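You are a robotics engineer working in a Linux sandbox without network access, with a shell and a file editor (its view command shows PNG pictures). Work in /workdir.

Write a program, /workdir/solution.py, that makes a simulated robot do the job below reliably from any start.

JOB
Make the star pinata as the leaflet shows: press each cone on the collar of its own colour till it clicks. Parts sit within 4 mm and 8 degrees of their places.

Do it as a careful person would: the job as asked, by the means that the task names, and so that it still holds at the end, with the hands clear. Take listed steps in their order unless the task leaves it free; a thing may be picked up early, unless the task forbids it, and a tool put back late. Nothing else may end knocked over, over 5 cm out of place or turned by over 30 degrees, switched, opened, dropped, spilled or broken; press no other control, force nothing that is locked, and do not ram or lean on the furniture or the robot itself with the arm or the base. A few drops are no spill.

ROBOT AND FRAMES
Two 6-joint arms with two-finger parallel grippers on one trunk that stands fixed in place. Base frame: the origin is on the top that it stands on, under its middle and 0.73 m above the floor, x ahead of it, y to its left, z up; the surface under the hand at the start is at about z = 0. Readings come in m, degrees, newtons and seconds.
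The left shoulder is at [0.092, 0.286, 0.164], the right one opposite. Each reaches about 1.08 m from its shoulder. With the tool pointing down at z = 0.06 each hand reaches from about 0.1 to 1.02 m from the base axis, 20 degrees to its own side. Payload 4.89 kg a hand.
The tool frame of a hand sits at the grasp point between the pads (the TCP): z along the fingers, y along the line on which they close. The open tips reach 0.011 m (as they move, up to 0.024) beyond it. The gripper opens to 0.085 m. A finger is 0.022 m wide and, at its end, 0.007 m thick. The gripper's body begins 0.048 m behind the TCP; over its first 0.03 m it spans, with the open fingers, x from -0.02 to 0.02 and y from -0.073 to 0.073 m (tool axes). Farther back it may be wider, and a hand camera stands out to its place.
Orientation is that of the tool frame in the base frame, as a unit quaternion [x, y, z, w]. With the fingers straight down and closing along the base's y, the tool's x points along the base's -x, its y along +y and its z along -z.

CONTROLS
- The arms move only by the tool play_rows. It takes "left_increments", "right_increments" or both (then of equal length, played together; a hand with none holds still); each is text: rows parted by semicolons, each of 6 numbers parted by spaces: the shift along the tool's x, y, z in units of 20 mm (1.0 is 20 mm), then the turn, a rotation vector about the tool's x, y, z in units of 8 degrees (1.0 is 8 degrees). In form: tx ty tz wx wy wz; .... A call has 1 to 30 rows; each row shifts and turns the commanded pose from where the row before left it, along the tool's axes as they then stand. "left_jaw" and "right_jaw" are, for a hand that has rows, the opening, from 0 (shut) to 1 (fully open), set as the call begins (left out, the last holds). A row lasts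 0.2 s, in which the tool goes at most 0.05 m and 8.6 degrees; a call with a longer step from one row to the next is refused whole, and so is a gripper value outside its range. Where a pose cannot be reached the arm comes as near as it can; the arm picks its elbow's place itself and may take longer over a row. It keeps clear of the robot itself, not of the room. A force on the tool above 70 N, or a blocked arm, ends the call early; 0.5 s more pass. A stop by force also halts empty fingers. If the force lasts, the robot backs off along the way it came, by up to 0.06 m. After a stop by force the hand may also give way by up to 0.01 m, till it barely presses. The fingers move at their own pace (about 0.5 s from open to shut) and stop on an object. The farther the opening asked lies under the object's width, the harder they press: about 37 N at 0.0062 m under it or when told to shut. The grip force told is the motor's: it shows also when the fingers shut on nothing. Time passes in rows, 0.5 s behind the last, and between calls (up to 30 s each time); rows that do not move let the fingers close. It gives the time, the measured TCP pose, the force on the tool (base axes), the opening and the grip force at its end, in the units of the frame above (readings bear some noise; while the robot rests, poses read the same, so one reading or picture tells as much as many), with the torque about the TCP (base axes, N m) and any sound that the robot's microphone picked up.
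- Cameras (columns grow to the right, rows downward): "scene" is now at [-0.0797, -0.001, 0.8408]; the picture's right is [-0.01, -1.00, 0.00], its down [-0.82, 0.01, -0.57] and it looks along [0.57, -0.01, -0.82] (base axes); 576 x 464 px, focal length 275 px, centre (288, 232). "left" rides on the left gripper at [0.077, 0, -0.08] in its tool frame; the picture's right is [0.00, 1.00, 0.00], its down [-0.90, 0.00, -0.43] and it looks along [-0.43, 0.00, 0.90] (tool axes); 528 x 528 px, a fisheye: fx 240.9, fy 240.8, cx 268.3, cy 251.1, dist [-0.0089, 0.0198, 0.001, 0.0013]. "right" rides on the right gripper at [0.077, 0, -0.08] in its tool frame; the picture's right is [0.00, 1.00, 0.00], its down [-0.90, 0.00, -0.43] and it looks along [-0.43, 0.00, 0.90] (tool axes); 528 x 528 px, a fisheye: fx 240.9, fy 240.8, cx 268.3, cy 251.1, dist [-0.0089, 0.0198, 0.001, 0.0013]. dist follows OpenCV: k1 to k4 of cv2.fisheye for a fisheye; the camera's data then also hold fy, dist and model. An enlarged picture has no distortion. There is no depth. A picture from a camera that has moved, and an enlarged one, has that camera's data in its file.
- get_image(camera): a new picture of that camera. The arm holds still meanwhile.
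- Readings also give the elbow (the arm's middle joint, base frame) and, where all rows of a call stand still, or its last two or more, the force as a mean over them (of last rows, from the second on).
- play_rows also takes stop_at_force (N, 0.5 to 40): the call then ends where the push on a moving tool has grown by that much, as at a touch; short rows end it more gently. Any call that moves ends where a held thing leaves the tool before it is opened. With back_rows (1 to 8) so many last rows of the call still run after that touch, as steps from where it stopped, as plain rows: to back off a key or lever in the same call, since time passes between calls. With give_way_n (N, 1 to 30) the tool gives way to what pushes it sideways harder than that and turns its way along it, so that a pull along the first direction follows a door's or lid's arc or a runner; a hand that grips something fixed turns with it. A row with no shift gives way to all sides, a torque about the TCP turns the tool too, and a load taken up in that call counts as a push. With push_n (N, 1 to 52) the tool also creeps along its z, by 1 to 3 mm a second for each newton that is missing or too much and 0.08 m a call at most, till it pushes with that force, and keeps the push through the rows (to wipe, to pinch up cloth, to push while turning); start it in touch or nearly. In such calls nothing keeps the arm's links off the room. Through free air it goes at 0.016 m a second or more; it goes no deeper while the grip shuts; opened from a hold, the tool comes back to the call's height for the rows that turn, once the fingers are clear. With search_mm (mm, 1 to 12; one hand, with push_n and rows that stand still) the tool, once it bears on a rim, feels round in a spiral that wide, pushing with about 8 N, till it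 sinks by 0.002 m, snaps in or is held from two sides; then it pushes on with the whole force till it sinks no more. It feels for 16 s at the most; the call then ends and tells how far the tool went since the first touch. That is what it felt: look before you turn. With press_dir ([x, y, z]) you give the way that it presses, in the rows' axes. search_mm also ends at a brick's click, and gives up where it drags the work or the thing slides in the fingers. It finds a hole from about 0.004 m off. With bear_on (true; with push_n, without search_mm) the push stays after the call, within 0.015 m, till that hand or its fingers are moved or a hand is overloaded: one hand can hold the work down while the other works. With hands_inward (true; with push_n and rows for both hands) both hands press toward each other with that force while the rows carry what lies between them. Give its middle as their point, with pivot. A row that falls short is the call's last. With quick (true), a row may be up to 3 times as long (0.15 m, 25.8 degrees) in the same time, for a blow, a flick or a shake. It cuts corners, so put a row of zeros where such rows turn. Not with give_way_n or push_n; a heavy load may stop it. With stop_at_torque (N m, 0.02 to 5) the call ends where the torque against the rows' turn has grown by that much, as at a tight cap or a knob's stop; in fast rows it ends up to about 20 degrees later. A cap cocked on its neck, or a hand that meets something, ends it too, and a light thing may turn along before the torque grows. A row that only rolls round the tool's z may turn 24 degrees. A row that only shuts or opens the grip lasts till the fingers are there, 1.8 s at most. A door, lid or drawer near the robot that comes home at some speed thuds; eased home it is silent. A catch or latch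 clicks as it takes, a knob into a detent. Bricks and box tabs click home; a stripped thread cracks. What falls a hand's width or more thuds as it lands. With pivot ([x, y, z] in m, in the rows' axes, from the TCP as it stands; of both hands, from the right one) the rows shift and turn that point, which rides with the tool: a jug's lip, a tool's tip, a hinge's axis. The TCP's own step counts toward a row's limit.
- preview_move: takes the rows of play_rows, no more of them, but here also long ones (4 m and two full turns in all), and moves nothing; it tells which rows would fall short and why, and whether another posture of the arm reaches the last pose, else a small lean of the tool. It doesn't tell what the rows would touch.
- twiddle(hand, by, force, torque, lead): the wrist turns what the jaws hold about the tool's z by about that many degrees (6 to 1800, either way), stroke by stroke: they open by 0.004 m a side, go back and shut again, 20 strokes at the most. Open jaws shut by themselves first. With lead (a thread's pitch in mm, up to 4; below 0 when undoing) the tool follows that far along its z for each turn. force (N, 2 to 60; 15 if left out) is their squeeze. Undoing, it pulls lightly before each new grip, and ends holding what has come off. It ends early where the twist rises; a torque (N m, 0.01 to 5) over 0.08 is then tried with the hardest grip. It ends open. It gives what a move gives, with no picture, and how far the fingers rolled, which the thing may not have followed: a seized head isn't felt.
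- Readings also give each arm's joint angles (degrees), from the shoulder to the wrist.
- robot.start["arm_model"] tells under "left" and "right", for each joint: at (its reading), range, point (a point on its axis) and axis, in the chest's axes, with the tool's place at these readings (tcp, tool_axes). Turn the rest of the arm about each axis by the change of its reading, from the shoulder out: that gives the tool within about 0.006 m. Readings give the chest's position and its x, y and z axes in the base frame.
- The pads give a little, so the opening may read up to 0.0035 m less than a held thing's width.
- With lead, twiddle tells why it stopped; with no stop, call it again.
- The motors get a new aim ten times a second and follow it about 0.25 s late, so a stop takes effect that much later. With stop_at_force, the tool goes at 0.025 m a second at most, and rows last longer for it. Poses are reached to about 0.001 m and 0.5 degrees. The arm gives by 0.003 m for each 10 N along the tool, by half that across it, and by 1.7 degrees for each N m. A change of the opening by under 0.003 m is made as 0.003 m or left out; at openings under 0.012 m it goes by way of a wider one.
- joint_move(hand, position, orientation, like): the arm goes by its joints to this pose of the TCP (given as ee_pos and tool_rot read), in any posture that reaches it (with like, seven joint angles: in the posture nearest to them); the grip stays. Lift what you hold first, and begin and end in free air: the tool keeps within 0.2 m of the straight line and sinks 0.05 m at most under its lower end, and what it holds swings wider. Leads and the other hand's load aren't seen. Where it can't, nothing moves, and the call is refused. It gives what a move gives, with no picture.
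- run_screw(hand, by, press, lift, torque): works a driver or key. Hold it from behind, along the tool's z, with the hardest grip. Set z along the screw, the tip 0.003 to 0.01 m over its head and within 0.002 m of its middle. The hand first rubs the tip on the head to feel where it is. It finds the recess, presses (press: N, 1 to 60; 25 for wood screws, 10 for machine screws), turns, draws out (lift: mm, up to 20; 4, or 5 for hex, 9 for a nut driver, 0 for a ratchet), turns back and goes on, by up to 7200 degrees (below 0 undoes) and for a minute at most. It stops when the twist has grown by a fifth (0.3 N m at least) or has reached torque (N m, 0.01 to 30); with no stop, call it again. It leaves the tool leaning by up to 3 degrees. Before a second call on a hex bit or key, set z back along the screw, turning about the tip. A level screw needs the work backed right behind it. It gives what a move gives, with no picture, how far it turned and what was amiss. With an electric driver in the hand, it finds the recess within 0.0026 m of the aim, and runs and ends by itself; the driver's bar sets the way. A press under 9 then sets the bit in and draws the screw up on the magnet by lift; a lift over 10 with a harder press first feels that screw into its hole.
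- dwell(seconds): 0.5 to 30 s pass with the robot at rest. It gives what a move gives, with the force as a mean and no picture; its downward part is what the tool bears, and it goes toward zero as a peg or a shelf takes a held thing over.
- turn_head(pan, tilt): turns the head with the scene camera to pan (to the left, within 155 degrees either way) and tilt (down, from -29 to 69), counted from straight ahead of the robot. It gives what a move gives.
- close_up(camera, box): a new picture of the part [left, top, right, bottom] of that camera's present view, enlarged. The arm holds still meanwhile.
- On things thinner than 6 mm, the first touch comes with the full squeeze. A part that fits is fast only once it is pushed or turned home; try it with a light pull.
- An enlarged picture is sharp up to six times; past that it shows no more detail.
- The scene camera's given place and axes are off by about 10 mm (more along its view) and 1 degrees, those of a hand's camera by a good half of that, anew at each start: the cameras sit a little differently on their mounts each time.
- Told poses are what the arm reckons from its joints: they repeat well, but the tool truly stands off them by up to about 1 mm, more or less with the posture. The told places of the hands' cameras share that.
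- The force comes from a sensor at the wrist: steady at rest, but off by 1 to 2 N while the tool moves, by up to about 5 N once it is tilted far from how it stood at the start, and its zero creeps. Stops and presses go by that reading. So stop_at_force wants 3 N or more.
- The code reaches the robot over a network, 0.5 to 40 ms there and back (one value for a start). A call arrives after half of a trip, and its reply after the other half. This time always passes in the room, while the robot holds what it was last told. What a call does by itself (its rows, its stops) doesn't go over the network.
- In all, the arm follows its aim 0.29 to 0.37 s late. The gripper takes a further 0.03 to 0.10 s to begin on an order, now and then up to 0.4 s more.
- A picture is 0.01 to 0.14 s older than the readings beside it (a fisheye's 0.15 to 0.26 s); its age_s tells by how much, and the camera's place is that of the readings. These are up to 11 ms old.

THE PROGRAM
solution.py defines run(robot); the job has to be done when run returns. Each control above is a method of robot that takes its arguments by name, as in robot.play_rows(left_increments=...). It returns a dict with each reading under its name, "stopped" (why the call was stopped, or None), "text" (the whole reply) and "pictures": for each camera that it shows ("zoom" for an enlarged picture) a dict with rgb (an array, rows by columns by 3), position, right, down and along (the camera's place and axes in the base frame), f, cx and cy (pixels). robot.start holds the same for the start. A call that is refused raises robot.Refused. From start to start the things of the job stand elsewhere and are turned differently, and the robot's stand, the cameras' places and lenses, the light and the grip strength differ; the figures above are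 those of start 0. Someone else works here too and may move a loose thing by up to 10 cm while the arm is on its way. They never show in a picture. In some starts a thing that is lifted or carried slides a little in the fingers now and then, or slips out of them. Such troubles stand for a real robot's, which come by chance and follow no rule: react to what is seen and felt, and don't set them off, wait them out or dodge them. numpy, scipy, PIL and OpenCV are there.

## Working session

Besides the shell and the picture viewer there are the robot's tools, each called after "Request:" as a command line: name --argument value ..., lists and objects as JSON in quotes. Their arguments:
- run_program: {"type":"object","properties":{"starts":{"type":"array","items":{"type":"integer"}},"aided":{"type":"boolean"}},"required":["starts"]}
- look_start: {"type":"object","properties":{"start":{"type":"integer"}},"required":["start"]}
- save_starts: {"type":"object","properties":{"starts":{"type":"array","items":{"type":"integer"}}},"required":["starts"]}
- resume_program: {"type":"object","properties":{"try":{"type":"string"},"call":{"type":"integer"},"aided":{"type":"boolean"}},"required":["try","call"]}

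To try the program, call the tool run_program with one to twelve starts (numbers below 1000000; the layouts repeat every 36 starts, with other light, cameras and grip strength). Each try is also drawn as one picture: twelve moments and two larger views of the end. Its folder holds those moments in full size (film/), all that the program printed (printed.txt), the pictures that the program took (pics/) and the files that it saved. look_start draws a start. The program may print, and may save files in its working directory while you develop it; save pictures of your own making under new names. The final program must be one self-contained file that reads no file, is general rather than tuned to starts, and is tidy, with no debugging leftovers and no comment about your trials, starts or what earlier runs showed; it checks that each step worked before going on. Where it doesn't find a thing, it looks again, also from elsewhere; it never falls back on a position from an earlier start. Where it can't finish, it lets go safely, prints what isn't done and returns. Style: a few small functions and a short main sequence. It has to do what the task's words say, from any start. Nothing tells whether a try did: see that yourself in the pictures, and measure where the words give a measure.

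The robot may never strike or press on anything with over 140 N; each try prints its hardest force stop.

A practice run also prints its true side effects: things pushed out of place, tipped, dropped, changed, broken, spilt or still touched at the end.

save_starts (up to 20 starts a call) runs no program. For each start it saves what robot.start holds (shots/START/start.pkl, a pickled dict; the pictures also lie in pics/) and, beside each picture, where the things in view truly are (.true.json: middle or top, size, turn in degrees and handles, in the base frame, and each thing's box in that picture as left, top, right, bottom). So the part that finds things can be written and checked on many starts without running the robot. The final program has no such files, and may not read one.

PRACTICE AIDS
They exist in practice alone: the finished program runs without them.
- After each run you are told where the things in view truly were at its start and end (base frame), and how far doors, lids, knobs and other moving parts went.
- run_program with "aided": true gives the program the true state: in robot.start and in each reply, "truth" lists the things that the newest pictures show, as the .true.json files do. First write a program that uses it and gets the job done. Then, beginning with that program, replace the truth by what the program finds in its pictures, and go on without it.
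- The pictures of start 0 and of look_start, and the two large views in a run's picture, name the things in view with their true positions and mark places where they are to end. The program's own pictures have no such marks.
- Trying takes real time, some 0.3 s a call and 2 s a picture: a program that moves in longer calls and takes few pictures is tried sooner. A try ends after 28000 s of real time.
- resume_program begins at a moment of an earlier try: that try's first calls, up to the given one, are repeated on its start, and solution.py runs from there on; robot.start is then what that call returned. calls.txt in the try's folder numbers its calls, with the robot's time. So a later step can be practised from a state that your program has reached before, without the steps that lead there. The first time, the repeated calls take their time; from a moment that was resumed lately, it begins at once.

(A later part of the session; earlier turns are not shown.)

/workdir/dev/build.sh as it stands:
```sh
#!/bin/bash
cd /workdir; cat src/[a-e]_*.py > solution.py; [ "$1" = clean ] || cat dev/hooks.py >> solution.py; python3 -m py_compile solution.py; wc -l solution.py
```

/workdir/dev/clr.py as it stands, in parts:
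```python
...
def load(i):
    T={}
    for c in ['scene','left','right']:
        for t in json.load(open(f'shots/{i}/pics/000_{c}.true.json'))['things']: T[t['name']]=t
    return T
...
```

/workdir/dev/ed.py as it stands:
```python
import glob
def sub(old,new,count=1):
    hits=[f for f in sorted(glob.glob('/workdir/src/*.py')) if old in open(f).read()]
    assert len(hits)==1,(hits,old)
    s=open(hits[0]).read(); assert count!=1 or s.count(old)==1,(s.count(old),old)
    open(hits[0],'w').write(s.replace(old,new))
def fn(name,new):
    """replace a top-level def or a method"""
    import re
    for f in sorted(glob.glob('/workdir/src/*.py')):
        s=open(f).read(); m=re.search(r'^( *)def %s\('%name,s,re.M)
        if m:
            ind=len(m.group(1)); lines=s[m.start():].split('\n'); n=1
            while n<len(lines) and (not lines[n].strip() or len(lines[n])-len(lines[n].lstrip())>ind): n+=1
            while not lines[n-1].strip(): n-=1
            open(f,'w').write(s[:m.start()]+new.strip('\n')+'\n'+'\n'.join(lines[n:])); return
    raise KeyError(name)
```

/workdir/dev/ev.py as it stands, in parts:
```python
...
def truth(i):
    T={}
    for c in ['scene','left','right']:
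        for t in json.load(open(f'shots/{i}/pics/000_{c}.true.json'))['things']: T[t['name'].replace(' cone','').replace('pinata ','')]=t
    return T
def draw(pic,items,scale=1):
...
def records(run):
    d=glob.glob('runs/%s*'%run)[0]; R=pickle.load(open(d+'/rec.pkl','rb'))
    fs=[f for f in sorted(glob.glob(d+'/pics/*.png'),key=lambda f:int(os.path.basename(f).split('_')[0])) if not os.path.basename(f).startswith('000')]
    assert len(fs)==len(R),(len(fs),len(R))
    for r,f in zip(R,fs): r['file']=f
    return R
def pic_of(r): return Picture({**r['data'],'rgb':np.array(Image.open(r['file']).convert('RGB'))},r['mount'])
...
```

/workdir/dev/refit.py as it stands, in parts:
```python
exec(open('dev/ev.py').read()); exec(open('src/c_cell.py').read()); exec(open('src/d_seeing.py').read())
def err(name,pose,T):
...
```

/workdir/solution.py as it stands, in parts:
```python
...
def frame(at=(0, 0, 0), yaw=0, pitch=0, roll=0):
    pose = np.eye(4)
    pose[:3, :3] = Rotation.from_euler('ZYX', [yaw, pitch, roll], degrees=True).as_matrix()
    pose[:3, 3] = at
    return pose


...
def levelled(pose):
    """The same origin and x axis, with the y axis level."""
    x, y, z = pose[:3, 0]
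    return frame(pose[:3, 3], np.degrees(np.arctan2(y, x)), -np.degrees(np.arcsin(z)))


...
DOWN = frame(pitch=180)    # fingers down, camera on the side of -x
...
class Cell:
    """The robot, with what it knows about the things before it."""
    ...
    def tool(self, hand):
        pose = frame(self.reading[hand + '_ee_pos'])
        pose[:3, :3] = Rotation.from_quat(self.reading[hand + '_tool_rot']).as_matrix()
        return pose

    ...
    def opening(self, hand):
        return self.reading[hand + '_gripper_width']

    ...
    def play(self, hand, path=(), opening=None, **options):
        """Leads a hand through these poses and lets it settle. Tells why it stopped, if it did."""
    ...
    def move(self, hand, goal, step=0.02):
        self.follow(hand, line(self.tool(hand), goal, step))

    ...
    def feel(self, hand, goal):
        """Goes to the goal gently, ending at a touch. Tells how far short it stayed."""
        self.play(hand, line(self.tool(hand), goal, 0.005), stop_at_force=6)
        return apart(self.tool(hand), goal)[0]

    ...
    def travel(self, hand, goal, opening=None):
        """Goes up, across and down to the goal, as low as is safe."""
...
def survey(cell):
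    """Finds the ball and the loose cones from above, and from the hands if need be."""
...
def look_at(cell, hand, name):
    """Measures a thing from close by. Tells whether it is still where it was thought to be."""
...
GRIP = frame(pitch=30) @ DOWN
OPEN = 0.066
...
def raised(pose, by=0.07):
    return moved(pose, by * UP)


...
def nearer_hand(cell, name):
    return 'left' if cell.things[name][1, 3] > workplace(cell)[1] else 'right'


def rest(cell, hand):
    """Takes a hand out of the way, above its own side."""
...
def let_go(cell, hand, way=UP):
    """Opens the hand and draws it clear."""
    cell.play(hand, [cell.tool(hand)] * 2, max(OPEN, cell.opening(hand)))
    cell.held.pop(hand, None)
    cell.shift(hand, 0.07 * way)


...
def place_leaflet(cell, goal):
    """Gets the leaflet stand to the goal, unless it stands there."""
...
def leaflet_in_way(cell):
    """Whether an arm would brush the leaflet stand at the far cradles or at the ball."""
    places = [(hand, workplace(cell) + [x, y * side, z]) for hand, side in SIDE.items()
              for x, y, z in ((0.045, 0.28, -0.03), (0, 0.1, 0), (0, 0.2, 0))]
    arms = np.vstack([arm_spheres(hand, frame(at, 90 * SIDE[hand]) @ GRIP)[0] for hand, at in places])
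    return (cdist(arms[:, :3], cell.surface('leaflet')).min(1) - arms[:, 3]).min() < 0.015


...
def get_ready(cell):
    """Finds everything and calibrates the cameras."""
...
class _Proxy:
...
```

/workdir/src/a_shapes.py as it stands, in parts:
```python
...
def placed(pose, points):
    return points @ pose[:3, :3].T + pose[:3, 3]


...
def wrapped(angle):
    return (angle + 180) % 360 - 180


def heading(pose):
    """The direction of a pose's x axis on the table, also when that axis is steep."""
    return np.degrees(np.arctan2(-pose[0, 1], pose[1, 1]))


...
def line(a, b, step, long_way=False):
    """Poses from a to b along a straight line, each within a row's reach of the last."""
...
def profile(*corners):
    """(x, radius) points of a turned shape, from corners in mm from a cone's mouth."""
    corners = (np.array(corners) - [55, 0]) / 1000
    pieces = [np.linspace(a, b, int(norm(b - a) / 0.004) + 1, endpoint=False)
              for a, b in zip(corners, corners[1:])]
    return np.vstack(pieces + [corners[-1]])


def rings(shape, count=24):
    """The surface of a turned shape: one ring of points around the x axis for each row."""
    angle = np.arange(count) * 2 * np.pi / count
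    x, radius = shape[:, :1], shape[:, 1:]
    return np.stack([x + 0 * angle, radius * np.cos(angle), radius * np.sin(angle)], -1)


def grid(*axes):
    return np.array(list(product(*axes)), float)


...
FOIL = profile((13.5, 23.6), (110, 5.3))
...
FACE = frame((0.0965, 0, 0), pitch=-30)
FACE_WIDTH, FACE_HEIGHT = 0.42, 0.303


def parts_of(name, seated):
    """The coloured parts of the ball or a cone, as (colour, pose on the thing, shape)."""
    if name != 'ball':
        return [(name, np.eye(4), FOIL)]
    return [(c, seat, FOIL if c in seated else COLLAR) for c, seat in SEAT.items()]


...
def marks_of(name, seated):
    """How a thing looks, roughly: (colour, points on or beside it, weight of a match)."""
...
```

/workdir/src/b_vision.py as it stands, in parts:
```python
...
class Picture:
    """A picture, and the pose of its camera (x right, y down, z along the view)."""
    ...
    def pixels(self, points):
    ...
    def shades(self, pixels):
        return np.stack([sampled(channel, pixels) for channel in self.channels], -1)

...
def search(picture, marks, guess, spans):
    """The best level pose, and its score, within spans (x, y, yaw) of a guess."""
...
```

```bash
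cd /workdir && cat > dev/x1.py <<'EOF'

def run(robot):
    cell=Cell(_Proxy(robot)); get_ready(cell)
    if leaflet_in_way(cell): place_leaflet(cell, frame((0.19,0,0)))
    def sq(hand,w):
        cell.heard=''; cell.play(hand,[cell.tool(hand)]*2,w)
        return '%.0f>%.1f@%.0f%s'%(w*1000,cell.opening(hand)*1000,cell.reading[hand+'_gripper_force'],cell.heard)
    for colour,along,lean in (('blue',0,30),('orange',0.012,30),('yellow',0,0),('purple',-0.012,30),('red',0,45),('green',0.024,10)):
        hand=nearer_hand(cell,colour); survey(cell)
        cell.travel(hand,raised(levelled(cell.things[colour])@GRIP),OPEN); look_at(cell,hand,colour)
        grip=levelled(cell.things[colour])@frame((along,0,0),pitch=lean)@DOWN
        cell.move(hand,raised(grip,0.04)); cell.feel(hand,grip)
        w=0.0365-0.38*along
        out=[sq(hand,w+d) for d in (0.006,0.003,0,-0.003,-0.006)]; out.append('|'); sq(hand,0.05)
        out+=[sq(hand,w+d) for d in (0,-0.003,-0.006,-0.009,-0.012,-0.015,-0.02,-0.03)]; out.append('|'); sq(hand,0.05)
        out+=[sq(hand,w+d) for d in (0,-0.003,-0.006)]
        print(colour,along,lean,' '.join(out))
        let_go(cell,hand); rest(cell,hand)
    pickle.dump(_rec,open('rec.pkl','wb'))
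EOF
dev/build.sh && cat dev/x1.py >> solution.py
```

```text
1046 solution.py
```

Request:
run_program --starts '[17,53,89]' --aided true

```text
start 17: the program ran to its end; ended at 352 s after 190 calls; force stops 0; side effects: pinata cone red broken; pinata cone yellow broken; pinata cone blue broken; picture: runs/023_start17/film.png
truly, at the start (base frame, m): pinata ball middle [0.441, -0.071, 0.068], turned -147.0 degrees; red cone middle [0.565, -0.341, 0.037], turned 90.0 degrees; yellow cone middle [0.655, 0.245, 0.037], turned 90.0 degrees; blue cone middle [0.475, 0.245, 0.037], turned 90.0 degrees; orange cone middle [0.565, 0.245, 0.037], turned 90.0 degrees; green cone middle [0.655, -0.341, 0.037], turned 90.0 degrees; purple cone middle [0.475, -0.341, 0.037], turned 90.0 degrees; pink cone middle [0.579, 0.005, 0.027], turned 101.0 degrees; pinata board middle [0.535, -0.048, 0.019], turned 90.0 degrees
truly, at the end (base frame, m): pinata ball middle [0.441, -0.071, 0.068], turned -147.0 degrees; red cone middle [0.565, -0.34, 0.036], turned 0.0 degrees; yellow cone middle [0.656, 0.245, 0.036], turned 178.0 degrees; blue cone middle [0.474, 0.245, 0.036], turned 2.0 degrees; orange cone middle [0.566, 0.245, 0.036], turned 180.0 degrees; green cone middle [0.656, -0.341, 0.036], turned -1.0 degrees; purple cone middle [0.473, -0.34, 0.036], turned 177.0 degrees; pink cone middle [0.572, 0.004, 0.026], turned 169.0 degrees; pinata board middle [0.535, -0.048, 0.019], turned 90.0 degrees
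blue 0 30 42>42.5@0 40>38.9@2 36>35.5@2 33>34.1@0 30>33.6@14 | 36>36.5@0 33>34.3@2 30>33.6@16 27>33.6@24 24>31.7@34crack 22>30.5@37 16>30.5@38 6>30.5@37 | 36>36.7@0 33>33.6@0 30>31.2@2
orange 0.012 30 38>37.9@0 35>34.8@0 32>33.6@17 29>33.6@25 26>33.6@42 | 32>33.6@17 29>33.6@25 26>33.6@42 23>33.6@42 20>33.6@42 17>33.6@42 12>33.6@42 2>33.6@43 | 32>33.6@17 29>33.6@26 26>33.6@42
yellow 0 0 42>43.2@0 40>40.1@0 36>37.2@0 33>34.1@0 30>32.9@6 | 36>36.7@0 33>34.1@0 30>32.9@6 27>32.4@22 24>30.7@26crack 22>29.5@38 16>29.5@37 6>29.5@37 | 36>36.0@0 33>33.1@0 30>30.7@2
purple -0.012 30 47>47.3@0 44>42.7@0 41>41.5@0 38>40.8@15 35>40.8@23 | 41>41.5@0 38>40.8@10 35>40.3@22 32>38.9@34 29>38.9@34 26>38.9@35 21>38.9@34 11>38.9@35 | 41>41.3@0 38>39.1@3 35>38.9@16
red 0 45 42>42.7@0 40>40.1@1 36>37.2@1 33>36.5@13 30>36.0@24 | 36>37.7@2 33>36.7@15 30>36.5@22 27>34.1@26crack, crack 24>32.9@36 22>32.9@36 16>32.9@36 6>32.9@37 | 36>36.0@0 33>34.1@2 30>33.6@12
green 0.024 10 33>34.1@3 30>34.1@20 27>34.1@42 24>34.1@42 21>34.1@41 | 27>34.1@43 24>34.1@42 21>34.1@42 18>34.1@42 15>34.1@42 12>34.1@42 7>34.1@42 -3>34.1@42 | 27>34.1@42 24>34.1@42 21>34.1@42

start 53: the program ran to its end; ended at 320 s after 176 calls; force stops 0; side effects: pinata cone yellow broken; pinata cone blue broken; picture: runs/023_start53/film.png
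truly, at the start (base frame, m): pinata ball middle [0.441, -0.071, 0.068], turned -147.0 degrees; red cone middle [0.565, -0.341, 0.037], turned 90.0 degrees; yellow cone middle [0.655, 0.245, 0.037], turned 90.0 degrees; blue cone middle [0.475, 0.245, 0.037], turned 90.0 degrees; orange cone middle [0.565, 0.245, 0.037], turned 90.0 degrees; green cone middle [0.655, -0.341, 0.037], turned 90.0 degrees; purple cone middle [0.475, -0.341, 0.037], turned 90.0 degrees; pink cone middle [0.579, 0.005, 0.027], turned 101.0 degrees; pinata board middle [0.535, -0.048, 0.019], turned 90.0 degrees
truly, at the end (base frame, m): pinata ball middle [0.442, -0.071, 0.068], turned -147.0 degrees; red cone middle [0.568, -0.34, 0.036], turned 0.0 degrees; yellow cone middle [0.656, 0.245, 0.036], turned 1.0 degrees; blue cone middle [0.473, 0.244, 0.036], turned 0.0 degrees; orange cone middle [0.564, 0.245, 0.036], turned -1.0 degrees; green cone middle [0.658, -0.341, 0.036], turned -1.0 degrees; purple cone middle [0.478, -0.341, 0.036], turned 1.0 degrees; pink cone middle [0.573, 0.004, 0.026], turned 169.0 degrees; pinata board middle [0.536, -0.048, 0.019], turned 90.0 degrees
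blue 0 30 42>42.3@0 40>39.1@0 36>36.3@0 33>36.1@10 30>35.7@22 | 36>37.3@0 33>36.1@9 30>35.7@21 27>33.6@25 24>32.9@35crack 22>32.9@35 16>32.9@35 6>32.9@35 | 36>36.8@0 33>33.6@0 30>33.1@9
orange 0.012 30 38>38.4@0 35>34.0@0 32>33.6@20 29>33.6@24 26>33.6@40 | 32>33.6@20 29>33.6@24 26>33.6@40 23>33.6@41 20>33.6@40 17>33.6@40 12>33.6@41 2>33.6@40 | 32>33.6@20 29>33.6@24 26>33.6@41
yellow 0 0 42>42.3@1 40>39.1@0 36>34.7@1 33>33.1@10 30>32.9@10 | 36>36.8@0 33>34.0@0 30>32.9@9 27>32.4@21 24>30.8@24 22>29.9@36crack 16>29.9@35 6>29.9@36 | 36>36.3@0 33>33.1@0 30>30.8@1
purple -0.012 30 47>47.1@0 44>43.9@0 41>42.3@4 38>42.1@16 35>41.6@31 | 41>42.1@2 38>41.6@15 35>41.2@25 32>40.0@35 29>40.0@35 26>40.0@36 21>40.0@35 11>40.0@36 | 41>41.2@1 38>40.7@11 35>40.5@26
red 0 45 42>42.3@0 40>39.1@0 36>38.9@11 33>38.4@22 30>37.3@33 | 36>38.0@6 33>37.5@17 30>37.3@31 27>36.8@39 24>36.8@38 22>36.8@38 16>36.8@38 6>36.8@38 | 36>37.3@2 33>36.8@15 30>36.3@22
green 0.024 10 33>34.0@3 30>34.0@19 27>34.0@40 24>34.0@40 21>34.0@40 | 27>34.0@40 24>34.0@40 21>34.0@41 18>34.0@40 15>34.0@40 12>34.0@41 7>34.0@41 -3>34.0@40 | 27>34.0@40 24>34.0@41 21>34.0@41

start 89: the program ran to its end; ended at 316 s after 176 calls; force stops 0; side effects: none; picture: runs/023_start89/film.png
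truly, at the start (base frame, m): pinata ball middle [0.441, -0.071, 0.068], turned -147.0 degrees; red cone middle [0.565, -0.341, 0.037], turned 90.0 degrees; yellow cone middle [0.655, 0.246, 0.037], turned 90.0 degrees; blue cone middle [0.475, 0.246, 0.037], turned 90.0 degrees; orange cone middle [0.565, 0.246, 0.037], turned 90.0 degrees; green cone middle [0.655, -0.341, 0.037], turned 90.0 degrees; purple cone middle [0.475, -0.341, 0.037], turned 90.0 degrees; pink cone middle [0.579, 0.005, 0.027], turned 101.0 degrees; pinata board middle [0.535, -0.048, 0.019], turned 90.0 degrees
truly, at the end (base frame, m): pinata ball middle [0.441, -0.071, 0.068], turned -147.0 degrees; red cone middle [0.566, -0.34, 0.036], turned -1.0 degrees; yellow cone middle [0.654, 0.246, 0.036], turned 0.0 degrees; blue cone middle [0.475, 0.245, 0.036], turned 178.0 degrees; orange cone middle [0.564, 0.245, 0.036], turned -1.0 degrees; green cone middle [0.653, -0.341, 0.036], turned -179.0 degrees; purple cone middle [0.474, -0.338, 0.035], turned -179.0 degrees; pink cone middle [0.573, 0.004, 0.026], turned 169.0 degrees; pinata board middle [0.535, -0.048, 0.019], turned 90.0 degrees; coconut bar middle [0.56, -0.741, 0.009], turned 5.0 degrees
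blue 0 30 42>42.4@0 40>40.1@1 36>35.9@7 33>35.5@17 30>35.5@18 | 36>36.5@1 33>35.9@6 30>35.5@15 27>35.5@27 24>35.5@27 22>35.5@27 16>35.5@27 6>35.5@27 | 36>36.9@0 33>35.9@6 30>35.9@15
orange 0.012 30 38>38.4@0 35>34.8@0 32>33.6@18 29>33.6@17 26>33.6@29 | 32>33.6@18 29>33.6@17 26>33.6@29 23>33.6@29 20>33.6@28 17>33.6@29 12>33.6@28 2>33.6@28 | 32>33.6@17 29>33.6@17 26>33.6@28
yellow 0 0 42>43.1@0 40>40.1@0 36>37.2@0 33>35.9@7 30>35.5@15 | 36>36.5@0 33>35.9@7 30>35.5@16 27>35.5@28 24>35.5@27 22>35.5@27 16>35.5@27 6>35.5@27 | 36>36.9@0 33>35.9@6 30>35.9@15
purple -0.012 30 47>47.1@0 44>44.5@0 41>39.5@6 38>39.5@3 35>38.4@10 | 41>41.6@0 38>39.1@0 35>38.8@11 32>38.4@16 29>38.0@28 26>38.0@27 21>38.0@27 11>38.0@27 | 41>41.6@0 38>39.1@1 35>38.4@10
red 0 45 42>42.8@0 40>40.1@0 36>36.5@7 33>36.5@6 30>35.9@16 | 36>36.9@0 33>36.5@6 30>35.9@17 27>35.5@28 24>35.5@27 22>35.5@28 16>35.5@27 6>35.5@27 | 36>36.9@1 33>36.5@8 30>35.9@15
green 0.024 10 33>34.0@0 30>34.0@17 27>34.0@28 24>34.0@28 21>34.0@28 | 27>34.0@28 24>34.0@28 21>34.0@28 18>34.0@28 15>34.0@29 12>34.0@30 7>34.0@29 -3>34.0@29 | 27>34.0@29 24>34.0@29 21>34.0@28
```

```bash
cd /workdir && grep -H 'leaflet' runs/018_start{1,5,2,19}/debug.txt | cut -c9-150 && cat > dev/leaf2.py <<'EOF'
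exec(open('dev/ev.py').read())
ims=[]
for run in sys.argv[1:]:
    R=records(run); rs=[r for r in R if r['who'] in('get_ready','place_leaflet')]
    for r in (rs[1],rs[-1]):
        p=pic_of(r); pose,sc=search(p,marks_of('leaflet',()),frame((0.2,0,0)),(0.1,0.24,24))
        im=draw(p,[('leaflet',pose,())],2)[300:860,200:960]; cv2.putText(im,'%s %s %.2f'%(run,r['who'],sc),(5,30),0,1,(255,255,0),2); ims.append(im)
W=np.vstack([np.hstack(ims[i:i+2]) for i in range(0,len(ims),2)]); Image.fromarray(W).save('m.png')
EOF
python3 dev/leaf2.py 018_start1/ 018_start5 2>&1 | tail -3 || true; ls runs | grep -c 018
```

```text
_start1/debug.txt:    0   spot p0 get_ready leaflet [] (229,135,0) 4 err(8.0,17.0) yaw 0.5
_start1/debug.txt:   51   spot p9 get_ready leaflet [] (163,132,0) -7 err(-58.0,14.0) yaw -11.5
_start1/debug.txt:   51   spot p10 place_leaflet leaflet [] (163,132,0) -7 err(-58.0,14.0) yaw -11.5
_start1/debug.txt:   51 carry_leaflet #21
_start1/debug.txt:   72   TROUBLE in carry_leaflet the left hand did not get there (out of reach)
_start1/debug.txt:   85   spot p11 place_leaflet leaflet [] (190,-6,0) -2 
_start1/debug.txt:  608   spot p65 place_leaflet leaflet [] (193,-6,0) -2 
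_start1/debug.txt:  608 carry_leaflet #318
_start1/debug.txt:  643   spot p66 place_leaflet leaflet [] (181,129,0) -10 err(5.0,-2.0) yaw -0.5
_start1/debug.txt:  645   spot p67 place_leaflet leaflet [] (196,132,0) -12 err(8.0,-1.0) yaw 0.0
_start1/debug.txt:  645 carry_leaflet #333
_start1/debug.txt:  668   spot p68 place_leaflet leaflet [] (181,129,0) -10 err(4.0,-1.0) yaw -0.5
_start1/debug.txt:  670   spot p69 place_leaflet leaflet [] (196,129,0) -12 err(7.0,-3.0) yaw 0.0
_start1/debug.txt:  670 carry_leaflet #346
_start1/debug.txt:  694   spot p70 place_leaflet leaflet [] (184,129,0) -9 err(7.0,-1.0) yaw 1.0
_start1/debug.txt:  696   spot p71 place_leaflet leaflet [] (196,129,0) -12 err(7.0,-3.0) yaw 0.0
_start1/debug.txt:  696 carry_leaflet #359
_start1/debug.txt:  720   spot p72 place_leaflet leaflet [] (181,129,0) -10 err(4.0,-1.0) yaw -0.5
_start5/debug.txt:    0   spot p0 get_ready leaflet [] (193,12,0) 3 
_start5/debug.txt:   52   spot p9 get_ready leaflet [] (199,249,0) 4 
_start5/debug.txt:   52   spot p10 place_leaflet leaflet [] (214,18,0) 3 
_start5/debug.txt:   52 carry_leaflet #21
_start5/debug.txt:   84   spot p11 place_leaflet leaflet [] (190,0,0) -0 
_start5/debug.txt:  594   spot p64 place_leaflet leaflet [] (190,0,0) -0 
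_start5/debug.txt:  594 carry_leaflet #319
_start5/debug.txt:  594   TROUBLE in carry_leaflet the left hand has no clear way
_start5/debug.txt:  594   spot p65 place_leaflet leaflet [] (190,0,0) -0 
_start5/debug.txt:  594 carry_leaflet #320
_start5/debug.txt:  594   TROUBLE in carry_leaflet the left hand has no clear way
_start5/debug.txt:  594   spot p66 place_leaflet leaflet [] (190,0,0) -0 
_start5/debug.txt:  594 carry_leaflet #321
_start5/debug.txt:  594   TROUBLE in carry_leaflet the left hand has no clear way
_start5/debug.txt:  594   spot p67 place_leaflet leaflet [] (190,0,0) -0 
_start5/debug.txt:  594 carry_leaflet #322
_start5/debug.txt:  594   TROUBLE in carry_leaflet the left hand has no clear way
_start2/debug.txt:    0   spot p0 get_ready leaflet [] (214,117,0) 3 err(-1.0,-2.0) yaw 0.0
_start2/debug.txt:   50   spot p9 get_ready leaflet [] (220,111,0) 2 err(5.0,-8.0) yaw -1.5
_start2/debug.txt:   50   spot p10 place_leaflet leaflet [] (220,111,0) 2 err(5.0,-8.0) yaw -1.5
_start2/debug.txt:   50 carry_leaflet #21
_start2/debug.txt:   84   spot p11 place_leaflet leaflet [] (190,3,0) -2 
_start2/debug.txt:  618   spot p61 place_leaflet leaflet [] (193,6,0) -2 
_start2/debug.txt:  618 carry_leaflet #316
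_start2/debug.txt:  618   TROUBLE in carry_leaflet the right hand has no clear way
_start2/debug.txt:  618   spot p62 place_leaflet leaflet [] (193,6,0) -2 
_start2/debug.txt:  618 carry_leaflet #317
_start2/debug.txt:  618   TROUBLE in carry_leaflet the right hand has no clear way
_start2/debug.txt:  618   spot p63 place_leaflet leaflet [] (193,6,0) -2 
_start2/debug.txt:  618 carry_leaflet #318
_start2/debug.txt:  618   TROUBLE in carry_leaflet the right hand has no clear way
_start2/debug.txt:  618   spot p64 place_leaflet leaflet [] (193,6,0) -2 
_start2/debug.txt:  618 carry_leaflet #319
_start2/debug.txt:  618   TROUBLE in carry_leaflet the right hand has no clear way
_start19/debug.txt:    0   spot p0 get_ready leaflet [] (214,84,0) 12 err(12.0,1.0) yaw 1.0
_start19/debug.txt:   52   spot p11 get_ready leaflet [] (217,90,0) 9 err(8.0,2.0) yaw 0.0
_start19/debug.txt:   52   spot p12 place_leaflet leaflet [] (217,87,0) 9 err(8.0,-1.0) yaw 0.0
_start19/debug.txt:   52 carry_leaflet #23
_start19/debug.txt:   86   spot p13 place_leaflet leaflet [] (193,9,0) -0 
_start19/debug.txt:  622   spot p64 place_leaflet leaflet [] (193,9,0) -0 
_start19/debug.txt:  622 carry_leaflet #319
_start19/debug.txt:  622   TROUBLE in carry_leaflet the right hand has no clear way
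_start19/debug.txt:  622   spot p65 place_leaflet leaflet [] (193,9,0) -0 
_start19/debug.txt:  622 carry_leaflet #320
_start19/debug.txt:  622   TROUBLE in carry_leaflet the right hand has no clear way
_start19/debug.txt:  622   spot p66 place_leaflet leaflet [] (193,9,0) -0 
_start19/debug.txt:  622 carry_leaflet #321
_start19/debug.txt:  622   TROUBLE in carry_leaflet the right hand has no clear way
_start19/debug.txt:  622   spot p67 place_leaflet leaflet [] (193,9,0) -0 
_start19/debug.txt:  622 carry_leaflet #322
_start19/debug.txt:  622   TROUBLE in carry_leaflet the right hand has no clear way
    R=records(run); rs=[r for r in R if r['who'] in('get_ready','place_leaflet')]
  File "<string>", line 28, in records
FileNotFoundError: [Errno 2] No such file or directory: 'runs/018_start1/film/rec.pkl'
12
```

```bash
cd /workdir && sed -i "s#d=glob.glob('runs/%s\*'%run)\[0\]#d='runs/'+run#" dev/ev.py && python3 dev/leaf2.py 018_start1 018_start5 2>&1 | tail -3; python3 - <<'EOF'
import json
t=json.load(open('/workdir/shots/1/pics/000_scene.true.json'))
for x in t['things']: print({k:v for k,v in x.items() if k!='box'})
EOF
cat dev/fake.py
```

```text
{'name': 'pinata ball', 'centre': [0.46, 0.116, 0.068], 'size': [0.147, 0.147, 0.118], 'yaw': 77.0, 'tilt': 0, 'foot_top_z': [0.009, 0.127]}
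{'name': 'red cone', 'centre': [0.565, -0.241, 0.037], 'size': [0.055, 0.055, 0.131], 'yaw': 90.0, 'tilt': 90, 'foot_top_z': [0.009, 0.064]}
{'name': 'yellow cone', 'centre': [0.655, 0.345, 0.037], 'size': [0.055, 0.055, 0.131], 'yaw': 90.0, 'tilt': 90, 'foot_top_z': [0.009, 0.064]}
{'name': 'blue cone', 'centre': [0.475, 0.345, 0.037], 'size': [0.055, 0.055, 0.131], 'yaw': 90.0, 'tilt': 90, 'foot_top_z': [0.009, 0.064]}
{'name': 'orange cone', 'centre': [0.565, 0.345, 0.037], 'size': [0.055, 0.055, 0.131], 'yaw': 90.0, 'tilt': 90, 'foot_top_z': [0.009, 0.064]}
{'name': 'green cone', 'centre': [0.655, -0.241, 0.037], 'size': [0.055, 0.055, 0.131], 'yaw': 90.0, 'tilt': 90, 'foot_top_z': [0.009, 0.064]}
{'name': 'purple cone', 'centre': [0.475, -0.241, 0.037], 'size': [0.055, 0.055, 0.131], 'yaw': 90.0, 'tilt': 90, 'foot_top_z': [0.009, 0.064]}
{'name': 'pink cone', 'centre': [0.7, 0.202, 0.023], 'size': [0.055, 0.055, 0.131], 'yaw': -18.0, 'tilt': 101, 'foot_top_z': [-0.017, 0.063]}
{'name': 'pinata board', 'centre': [0.535, 0.052, 0.019], 'size': [0.74, 0.36, 0.038], 'yaw': 90.0, 'tilt': 0, 'foot_top_z': [0.0, 0.038]}
{'name': 'pinata leaflet', 'centre': [0.221, 0.118, 0.133], 'size': [0.42, 0.193, 0.265], 'yaw': 94.0, 'tilt': 0, 'foot_top_z': [0.0, 0.265]}
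"""kinematic dry run with true poses: prints clearances of the whole sequence"""
import sys, json, pickle, time, glob
exec(''.join(open(f).read() for f in sorted(glob.glob('src/[a-e]_*.py'))))
class Fake:
    class Refused(Exception): pass
    def __init__(s,i): s.start=pickle.load(open(f'shots/{i}/start.pkl','rb'))
log=[]
def play(self,hand,path=(),opening=None,**o):
    if len(path):
        self.reading[hand+'_ee_pos']=path[-1][:3,3]; self.reading[hand+'_tool_rot']=Rotation.from_matrix(path[-1][:3,:3]).as_quat()
    if opening is not None: self.reading[hand+'_gripper_width']=opening+0.005; self.reading[hand+'_gripper_force']=20
    self.heard+='snap'; self.rows=getattr(self,'rows',0)+len(path)+4.5
Cell.play=play; Cell.photo=lambda *a:None
_tr=Cell.travel
def travel(self,hand,goal,opening=None):
    clear=self.clearance(hand,opening); f=self.follow
    def follow(h,path,op=None):
        c=clear(*path)
        if c<0.006: log.append('%s:%s %.0f/%.0f'%(sys._getframe(3).f_code.co_name,hand[0],c*1000,clear(goal)*1000))
        f(h,path,op)
    self.follow=follow
    try: _tr(self,hand,goal,opening)
    finally: del self.follow
Cell.travel=travel
_ch=choose
def choose(options,clearance,enough=0.015):
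    o=_ch(options,clearance,enough); c=clearance(o); n=sys._getframe(1).f_code.co_name
    if c<min(enough,0.008) or n=='carry_leaflet': log.append('%s? %.0f'%(n,c*1000))
    return o
look_at=lambda *a:True
measure_held=lambda *a:None
survey=lambda c:[]
_spot_all=spot_all
def fit(p,parts,g,s): return g,1
sits_right=lambda *a:True
for i in map(int,sys.argv[1:]):
    log.clear(); r=Fake(i); cell=Cell(r); t0=time.time()
    cell.things=pickle.load(open('dev/layouts.pkl','rb'))[i]
    try:
        for hand in SIDE:
            rest(cell,OTHER[hand])
            for turn in (-80,0,80): cell.travel(hand,view_of_ball(cell,hand,turn*SIDE[hand]),0.085)
        rest(cell,'right'); home=cell.things['leaflet']; w=leaflet_in_way(cell)
        if w: carry_leaflet(cell,frame((0.19,0,0)))
        for c in ORDER: log.append('['+c[0]+']'); fit_cone(cell,c)
        if w: carry_leaflet(cell,home)
    except Trouble as t: log.append('TROUBLE %s'%t)
    print(i,'%.0fs cpu %.0fs sim'%(time.time()-t0,cell.rows*0.2),' '.join(log),flush=True)
```

View /workdir/m.png

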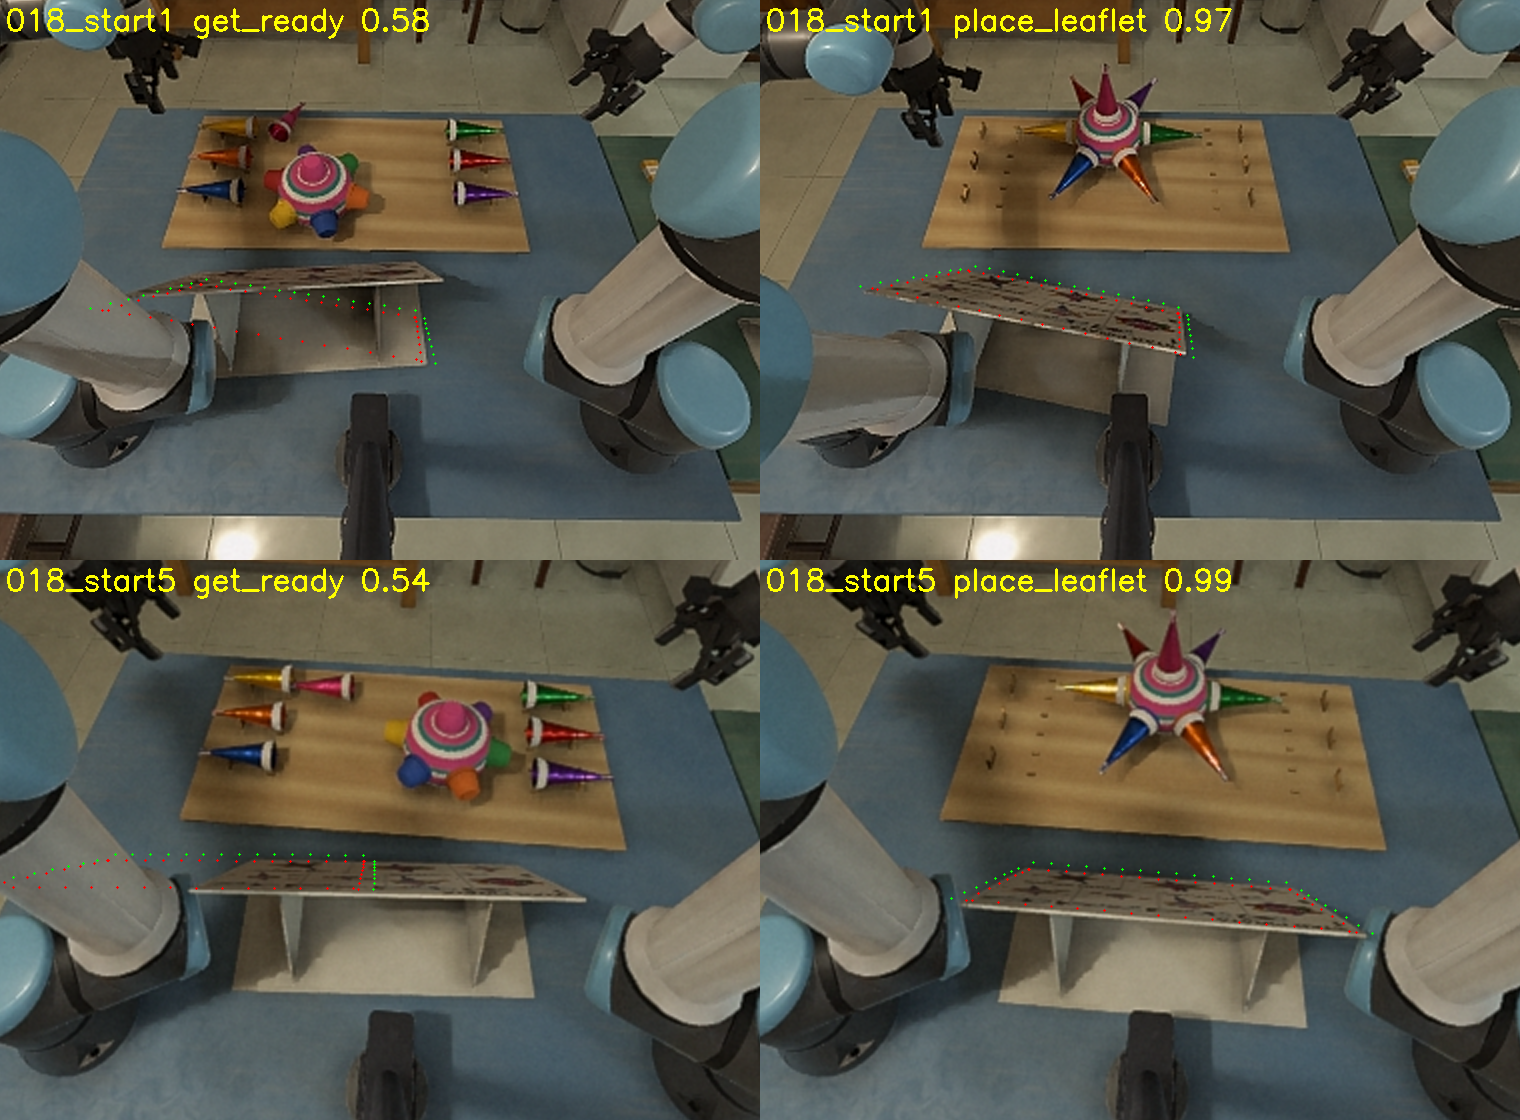

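```bash
cd /workdir && ls shots | wc -l && cat > dev/leaf3.py <<'EOF'
exec(open('dev/ev.py').read())
acc=[];xs=np.arange(0.16,-0.16,-0.001); ys=np.arange(0.26,-0.26,-0.001)
for i in sorted(map(int,os.listdir('shots'))):
    T=truth(i)
    if 'leaflet' not in T: continue
    s=pickle.load(open(f'shots/{i}/start.pkl','rb')); p=Picture(s['pictures']['scene'],np.eye(4))
    pose,sc=search(p,marks_of('leaflet',()),frame([*T['leaflet']['centre'][:2],0],T['leaflet']['yaw']-90),(0.024,0.024,3))
    if sc<0.85: continue
    P=placed(pose,grid(xs,ys,[0.003])); acc.append((p.shades(p.pixels(P))**2).reshape(len(xs),len(ys),3))
m=np.median(acc,0); print(len(acc)); im=cv2.resize((m*255).astype(np.uint8),None,fx=2,fy=2)
for v in range(-20,21,5):
    cv2.putText(im,str(v),(int((0.26-v/100)*2000)-8,630),0,0.5,(255,255,0),1); cv2.line(im,(int((0.26-v/100)*2000),600),(int((0.26-v/100)*2000),615),(255,255,0))
    cv2.putText(im,str(v),(20,int((0.16-v/100)*2000)+5),0,0.5,(255,255,0),1); cv2.line(im,(0,int((0.16-v/100)*2000)),(15,int((0.16-v/100)*2000)),(255,255,0))
Image.fromarray(im).save('m.png')
b=m[...,2]-m[...,0]
print('y edges',[ys[k].round(3) for k in np.where(np.diff(b[(xs<-0.04)&(xs>-0.08)].mean(0)>0.04))[0]],'x edges',[xs[k].round(3) for k in np.where(np.diff(b[:,abs(ys)<0.1].mean(1)>0.04))[0]])
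EOF
python3 dev/leaf3.py
```

```text
36
20
y edges [np.float64(0.256), np.float64(0.249), np.float64(-0.216)] x edges [np.float64(0.127), np.float64(0.101), np.float64(-0.107), np.float64(-0.138)]
```

View /workdir/m.png

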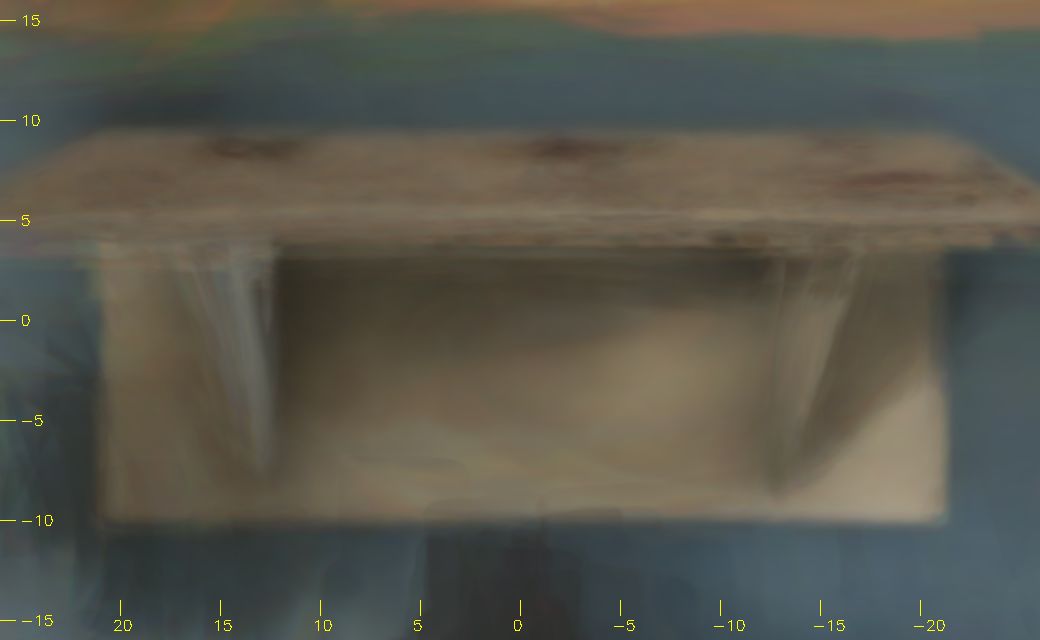

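```bash
cd /workdir && python3 - <<'EOF'
import sys; sys.path.insert(0,'/workdir/dev')
from ed import *
fn('marks_of','''
def border(half_x, half_y):
    """Points around a level rectangle."""
    steps = np.linspace(-0.9, 0.9, 13)
    return np.vstack([grid([-1, 1], steps, [0]), grid(steps, [-1, 1], [0])]) * [half_x, half_y, 0]


def marks_of(name, seated):
    """How a thing looks, roughly: (colour, points on or beside it, weight of a match)."""
    if name in FOOTPRINT:
        colour, x, y = FOOTPRINT[name]
        on, off = [np.vstack([border(x + k * d, y + k * d) for d in (0.003, 0.012)]) for k in (-1, 1)]
        return [(colour, on, 1), (colour, off, -1)]
    marks = []
    for colour, pose, shape in parts_of(name, seated):
        rows = shape[3::4] if shape is FOIL else shape[1:6:2]
        on = [(x, k * r, 0) for x, r in rows for k in (-0.6, 0, 0.6)]
        off = [(x, k * (r + 0.012), 0) for x, r in rows for k in (-1, 1)]
        marks += [(colour, placed(pose, np.array(on)), 1 / len(rows)),
                  (colour, placed(pose, np.array(off)), -0.7 / len(rows))]
    if name != 'ball':
        marks.append(('card', rings(profile((7, 26.5)))[0, 4:9], 0.25))
    return marks
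''')
sub("FACE_WIDTH, FACE_HEIGHT = 0.42, 0.303\n","FACE_WIDTH, FACE_HEIGHT = 0.42, 0.303\nFOOTPRINT = dict(board=('wood', 0.18, 0.37), leaflet=('card', 0.0965, 0.21))\n")
EOF
cat > dev/leaf4.py <<'EOF'
exec(open('dev/ev.py').read())
def test(tag,p,T):
    out=[]
    for name,g,sp in (('leaflet',frame((0.2,0,0)),(0.1,0.24,24)),('board',frame((0.52,0,0.009)),(0.12,0.2,6))):
        pose,sc=search(p,marks_of(name,()),g,sp)
        e=np.r_[1000*(pose[:2,3]-T[name]['centre'][:2]),wrapped(heading(pose)-T[name]['yaw']+90)] if name in T else np.full(3,np.nan)
        out+=[sc,*e]
    return out
A=[test(i,Picture(pickle.load(open(f'shots/{i}/start.pkl','rb'))['pictures']['scene'],np.eye(4)),truth(i)) for i in range(36)]
B=[test(d,pic_of(r),r['truth']) for d in sorted(glob.glob('runs/018*')) for r in records(d[5:])[1:] if r['who'] in('get_ready','place_leaflet')]
np.set_printoptions(precision=2,suppress=True,linewidth=150)
for M in (A,B):
    M=np.array(M); print(len(M)); [print(f.__name__,f(M,0)) for f in (np.nanmin,np.nanmean,np.nanmax,np.nanstd)]
EOF
python3 dev/leaf4.py
```

```text
36
nanmin [  0.3  -11.   -28.    -7.     0.45 -21.   -17.    -1.12]
nanmean [ 0.54  4.95  5.86 -0.33  0.66  1.89  4.06  0.05]
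nanmax [ 0.81 25.   28.    2.    0.83 27.   34.    1.12]
nanstd [ 0.13  9.35 14.22  1.81  0.08 11.66 13.85  0.67]
57
nanmin [  0.38   5.   -47.    -2.5    0.59   0.    -3.    -0.38]
nanmean [ 0.56  7.44 -8.   -0.44  0.7   1.08  1.5   0.17]
nanmax [ 0.68 14.    3.    1.5   0.76  3.    9.    0.75]
nanstd [ 0.08  2.22 17.04  0.96  0.05  1.44  3.32  0.37]
```

```bash
cd /workdir && for v in "[(colour, on, 1), ('table', off, 1), ('table', on, -1), (colour, off, -0.3)]" "[(colour, on, 1), ('table', off, 1), ('table', on, -1)]" "[(colour, on, 1), ('table', off, 0.5), ('table', on, -2), (colour, off, -0.5)]"; do python3 - "$v" <<'EOF'
import re,sys
f='/workdir/src/a_shapes.py'; s=open(f).read(); s=re.sub(r"return \[\(colour, on, 1\).*\n","return "+sys.argv[1]+"\n",s); open(f,'w').write(s)
EOF
echo "$v"; python3 dev/leaf4.py; done
```

```text
[(colour, on, 1), ('table', off, 1), ('table', on, -1), (colour, off, -0.3)]
36
nanmin [  0.46 -11.   -17.    -2.5    0.53 -21.   -17.    -1.5 ]
nanmean [ 0.66  4.67  6.57 -0.26  0.6   1.03  3.89  0.  ]
nanmax [ 0.85 23.   31.    1.5   0.68 27.   30.    1.5 ]
nanstd [ 0.1   8.79 13.23  0.97  0.05 11.93 13.36  0.66]
57
nanmin [ 0.57  5.   -4.   -2.    0.58 -3.   -3.   -0.38]
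nanmean [ 0.68  7.44 -0.83 -0.44  0.64  0.12  0.66  0.16]
nanmax [ 0.76 11.    5.    1.5   0.68  3.    7.    1.5 ]
nanstd [0.06 1.89 2.34 1.   0.03 1.99 2.64 0.49]
[(colour, on, 1), ('table', off, 1), ('table', on, -1)]
36
nanmin [  0.53 -11.   -17.    -2.5    0.53 -21.   -17.    -1.5 ]
nanmean [ 0.72  4.67  7.   -0.19  0.61  0.86  3.8  -0.01]
nanmax [ 0.88 23.   31.    1.5   0.68 27.   30.    1.5 ]
nanstd [ 0.09  8.79 13.69  0.97  0.04 11.93 13.43  0.67]
57
nanmin [ 0.63  5.   -4.   -2.5   0.59 -6.   -3.   -0.38]
nanmean [ 0.74  7.44 -0.33 -0.61  0.65 -0.06 -0.12  0.28]
nanmax [ 0.81 11.    5.    1.5   0.69  3.    7.    1.5 ]
nanstd [0.05 1.89 2.56 1.07 0.03 2.58 2.07 0.56]
[(colour, on, 1), ('table', off, 0.5), ('table', on, -2), (colour, off, -0.5)]
36
nanmin [  0.42 -11.   -17.    -2.5    0.27 -21.   -14.    -1.5 ]
nanmean [ 0.64  4.38  7.57 -0.19  0.61  1.71  4.06 -0.06]
nanmax [ 0.86 23.   32.    1.5   0.73 27.   30.    1.12]
nanstd [ 0.11  8.49 14.22  0.93  0.07 11.68 13.26  0.7 ]
57
nanmin [  0.44 -10.    -3.    -1.5    0.59   0.    -2.    -0.38]
nanmean [ 0.65  5.61 11.    0.06  0.65  0.48  1.98  0.11]
nanmax [ 0.76 10.   95.    1.5   0.7   3.    6.    0.75]
nanstd [ 0.08  5.57 29.28  0.88  0.03  1.1   1.92  0.35]
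```

```bash
cd /workdir && python3 - <<'EOF'
import re,glob
f='/workdir/src/a_shapes.py'; s=open(f).read(); s=re.sub(r"return \[\(colour, on, 1\).*\n","return [(colour, on, 1), ('table', off, 1), ('table', on, -1), (colour, off, -0.3)]\n",s); open(f,'w').write(s)
for d in sorted(glob.glob('runs/018*')):
    t=open(d+'/debug.txt').read(); out=[]
    for m in re.finditer(r'pick_up (\w+) (\w+).*?check_seat',t,re.S):
        seg=m.group(0); seg=seg[seg.rindex('pick_up '+('left' if 'line_up left' in seg else 'right')):]
        w=re.search(r'width ([\d.]+) ([\d.]+)',seg); P=re.findall(r'push_home \(.* w ([\d.]+) ([\d.]+)',seg); mv=re.search(r'line_up (\w+) [\d.]+ moved \(([^)]*)\) \(([^)]*)\)',seg)
        a=[float(v) for v in mv.group(2).split(',')]; b=[float(v) for v in mv.group(3).split(',')]
        out.append('%.0f>%.0f>%.0f'%(float(w.group(2)),float(P[0][1]),float(P[-1][1]))+('[%.0f,%.0f,%.0fd]'%(a[0],a[2],b[1]) if max(map(abs,a))>2.9 or abs(b[1])>3 else ''))
    print(d[9:],' '.join(out))
EOF
grep -h '#[0-9]* ' runs/018*/debug.txt | grep -v 'changed by as much\|None {}\|snap' | grep -E '^ *[0-9]+ +#' | cut -c1-200 | head
```

```text
start1 24>28>26 22>24>23[0,3,1d] 21>24>24 22>24>24 26>29>28 18>21>20 29>32>32
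start10 24>26>26 23>25>25 24>26>26 22>24>24 23>25>25 20>21>22 31>34>34[0,3,1d]
start17 24>28>27 24>28>27[0,4,-0d] 25>27>28 24>27>27 24>27>27 25>28>28
start19 26>27>27 23>24>24[1,4,1d] 22>24>25 17>21>21 16>19>18 16>17>17 26>26>27
start2 28>30>30 23>24>25 18>19>18 17>18>18 18>19>19 18>20>19 29>30>30
start22 20>22>21 19>14>14 20>18>18[-2,4,0d] 21>23>23 26>28>28 20>21>21 29>24>23
start24 23>25>25 23>25>25 23>26>25 17>18>18 23>25>25 17>19>19 28>30>29
start3 24>26>26 20>21>22 20>22>22 24>26>26 24>26>26 24>26>26 27>27>27
start35 19>22>21 20>21>21[1,3,-0d] 19>22>21 20>21>22 20>21>21 18>21>20 30>33>32
start5 19>21>22 19>21>21 19>20>20 24>28>28 27>28>29 26>27>27 31>32>33
start7 27>28>29 22>23>23 18>23>24 27>29>29 28>28>29 28>29>30 28>29>29
start9 15>17>16 25>26>27[2,5,-2d] 25>27>27[1,4,-1d] 25>27>27 16>18>18 25>27>27
```

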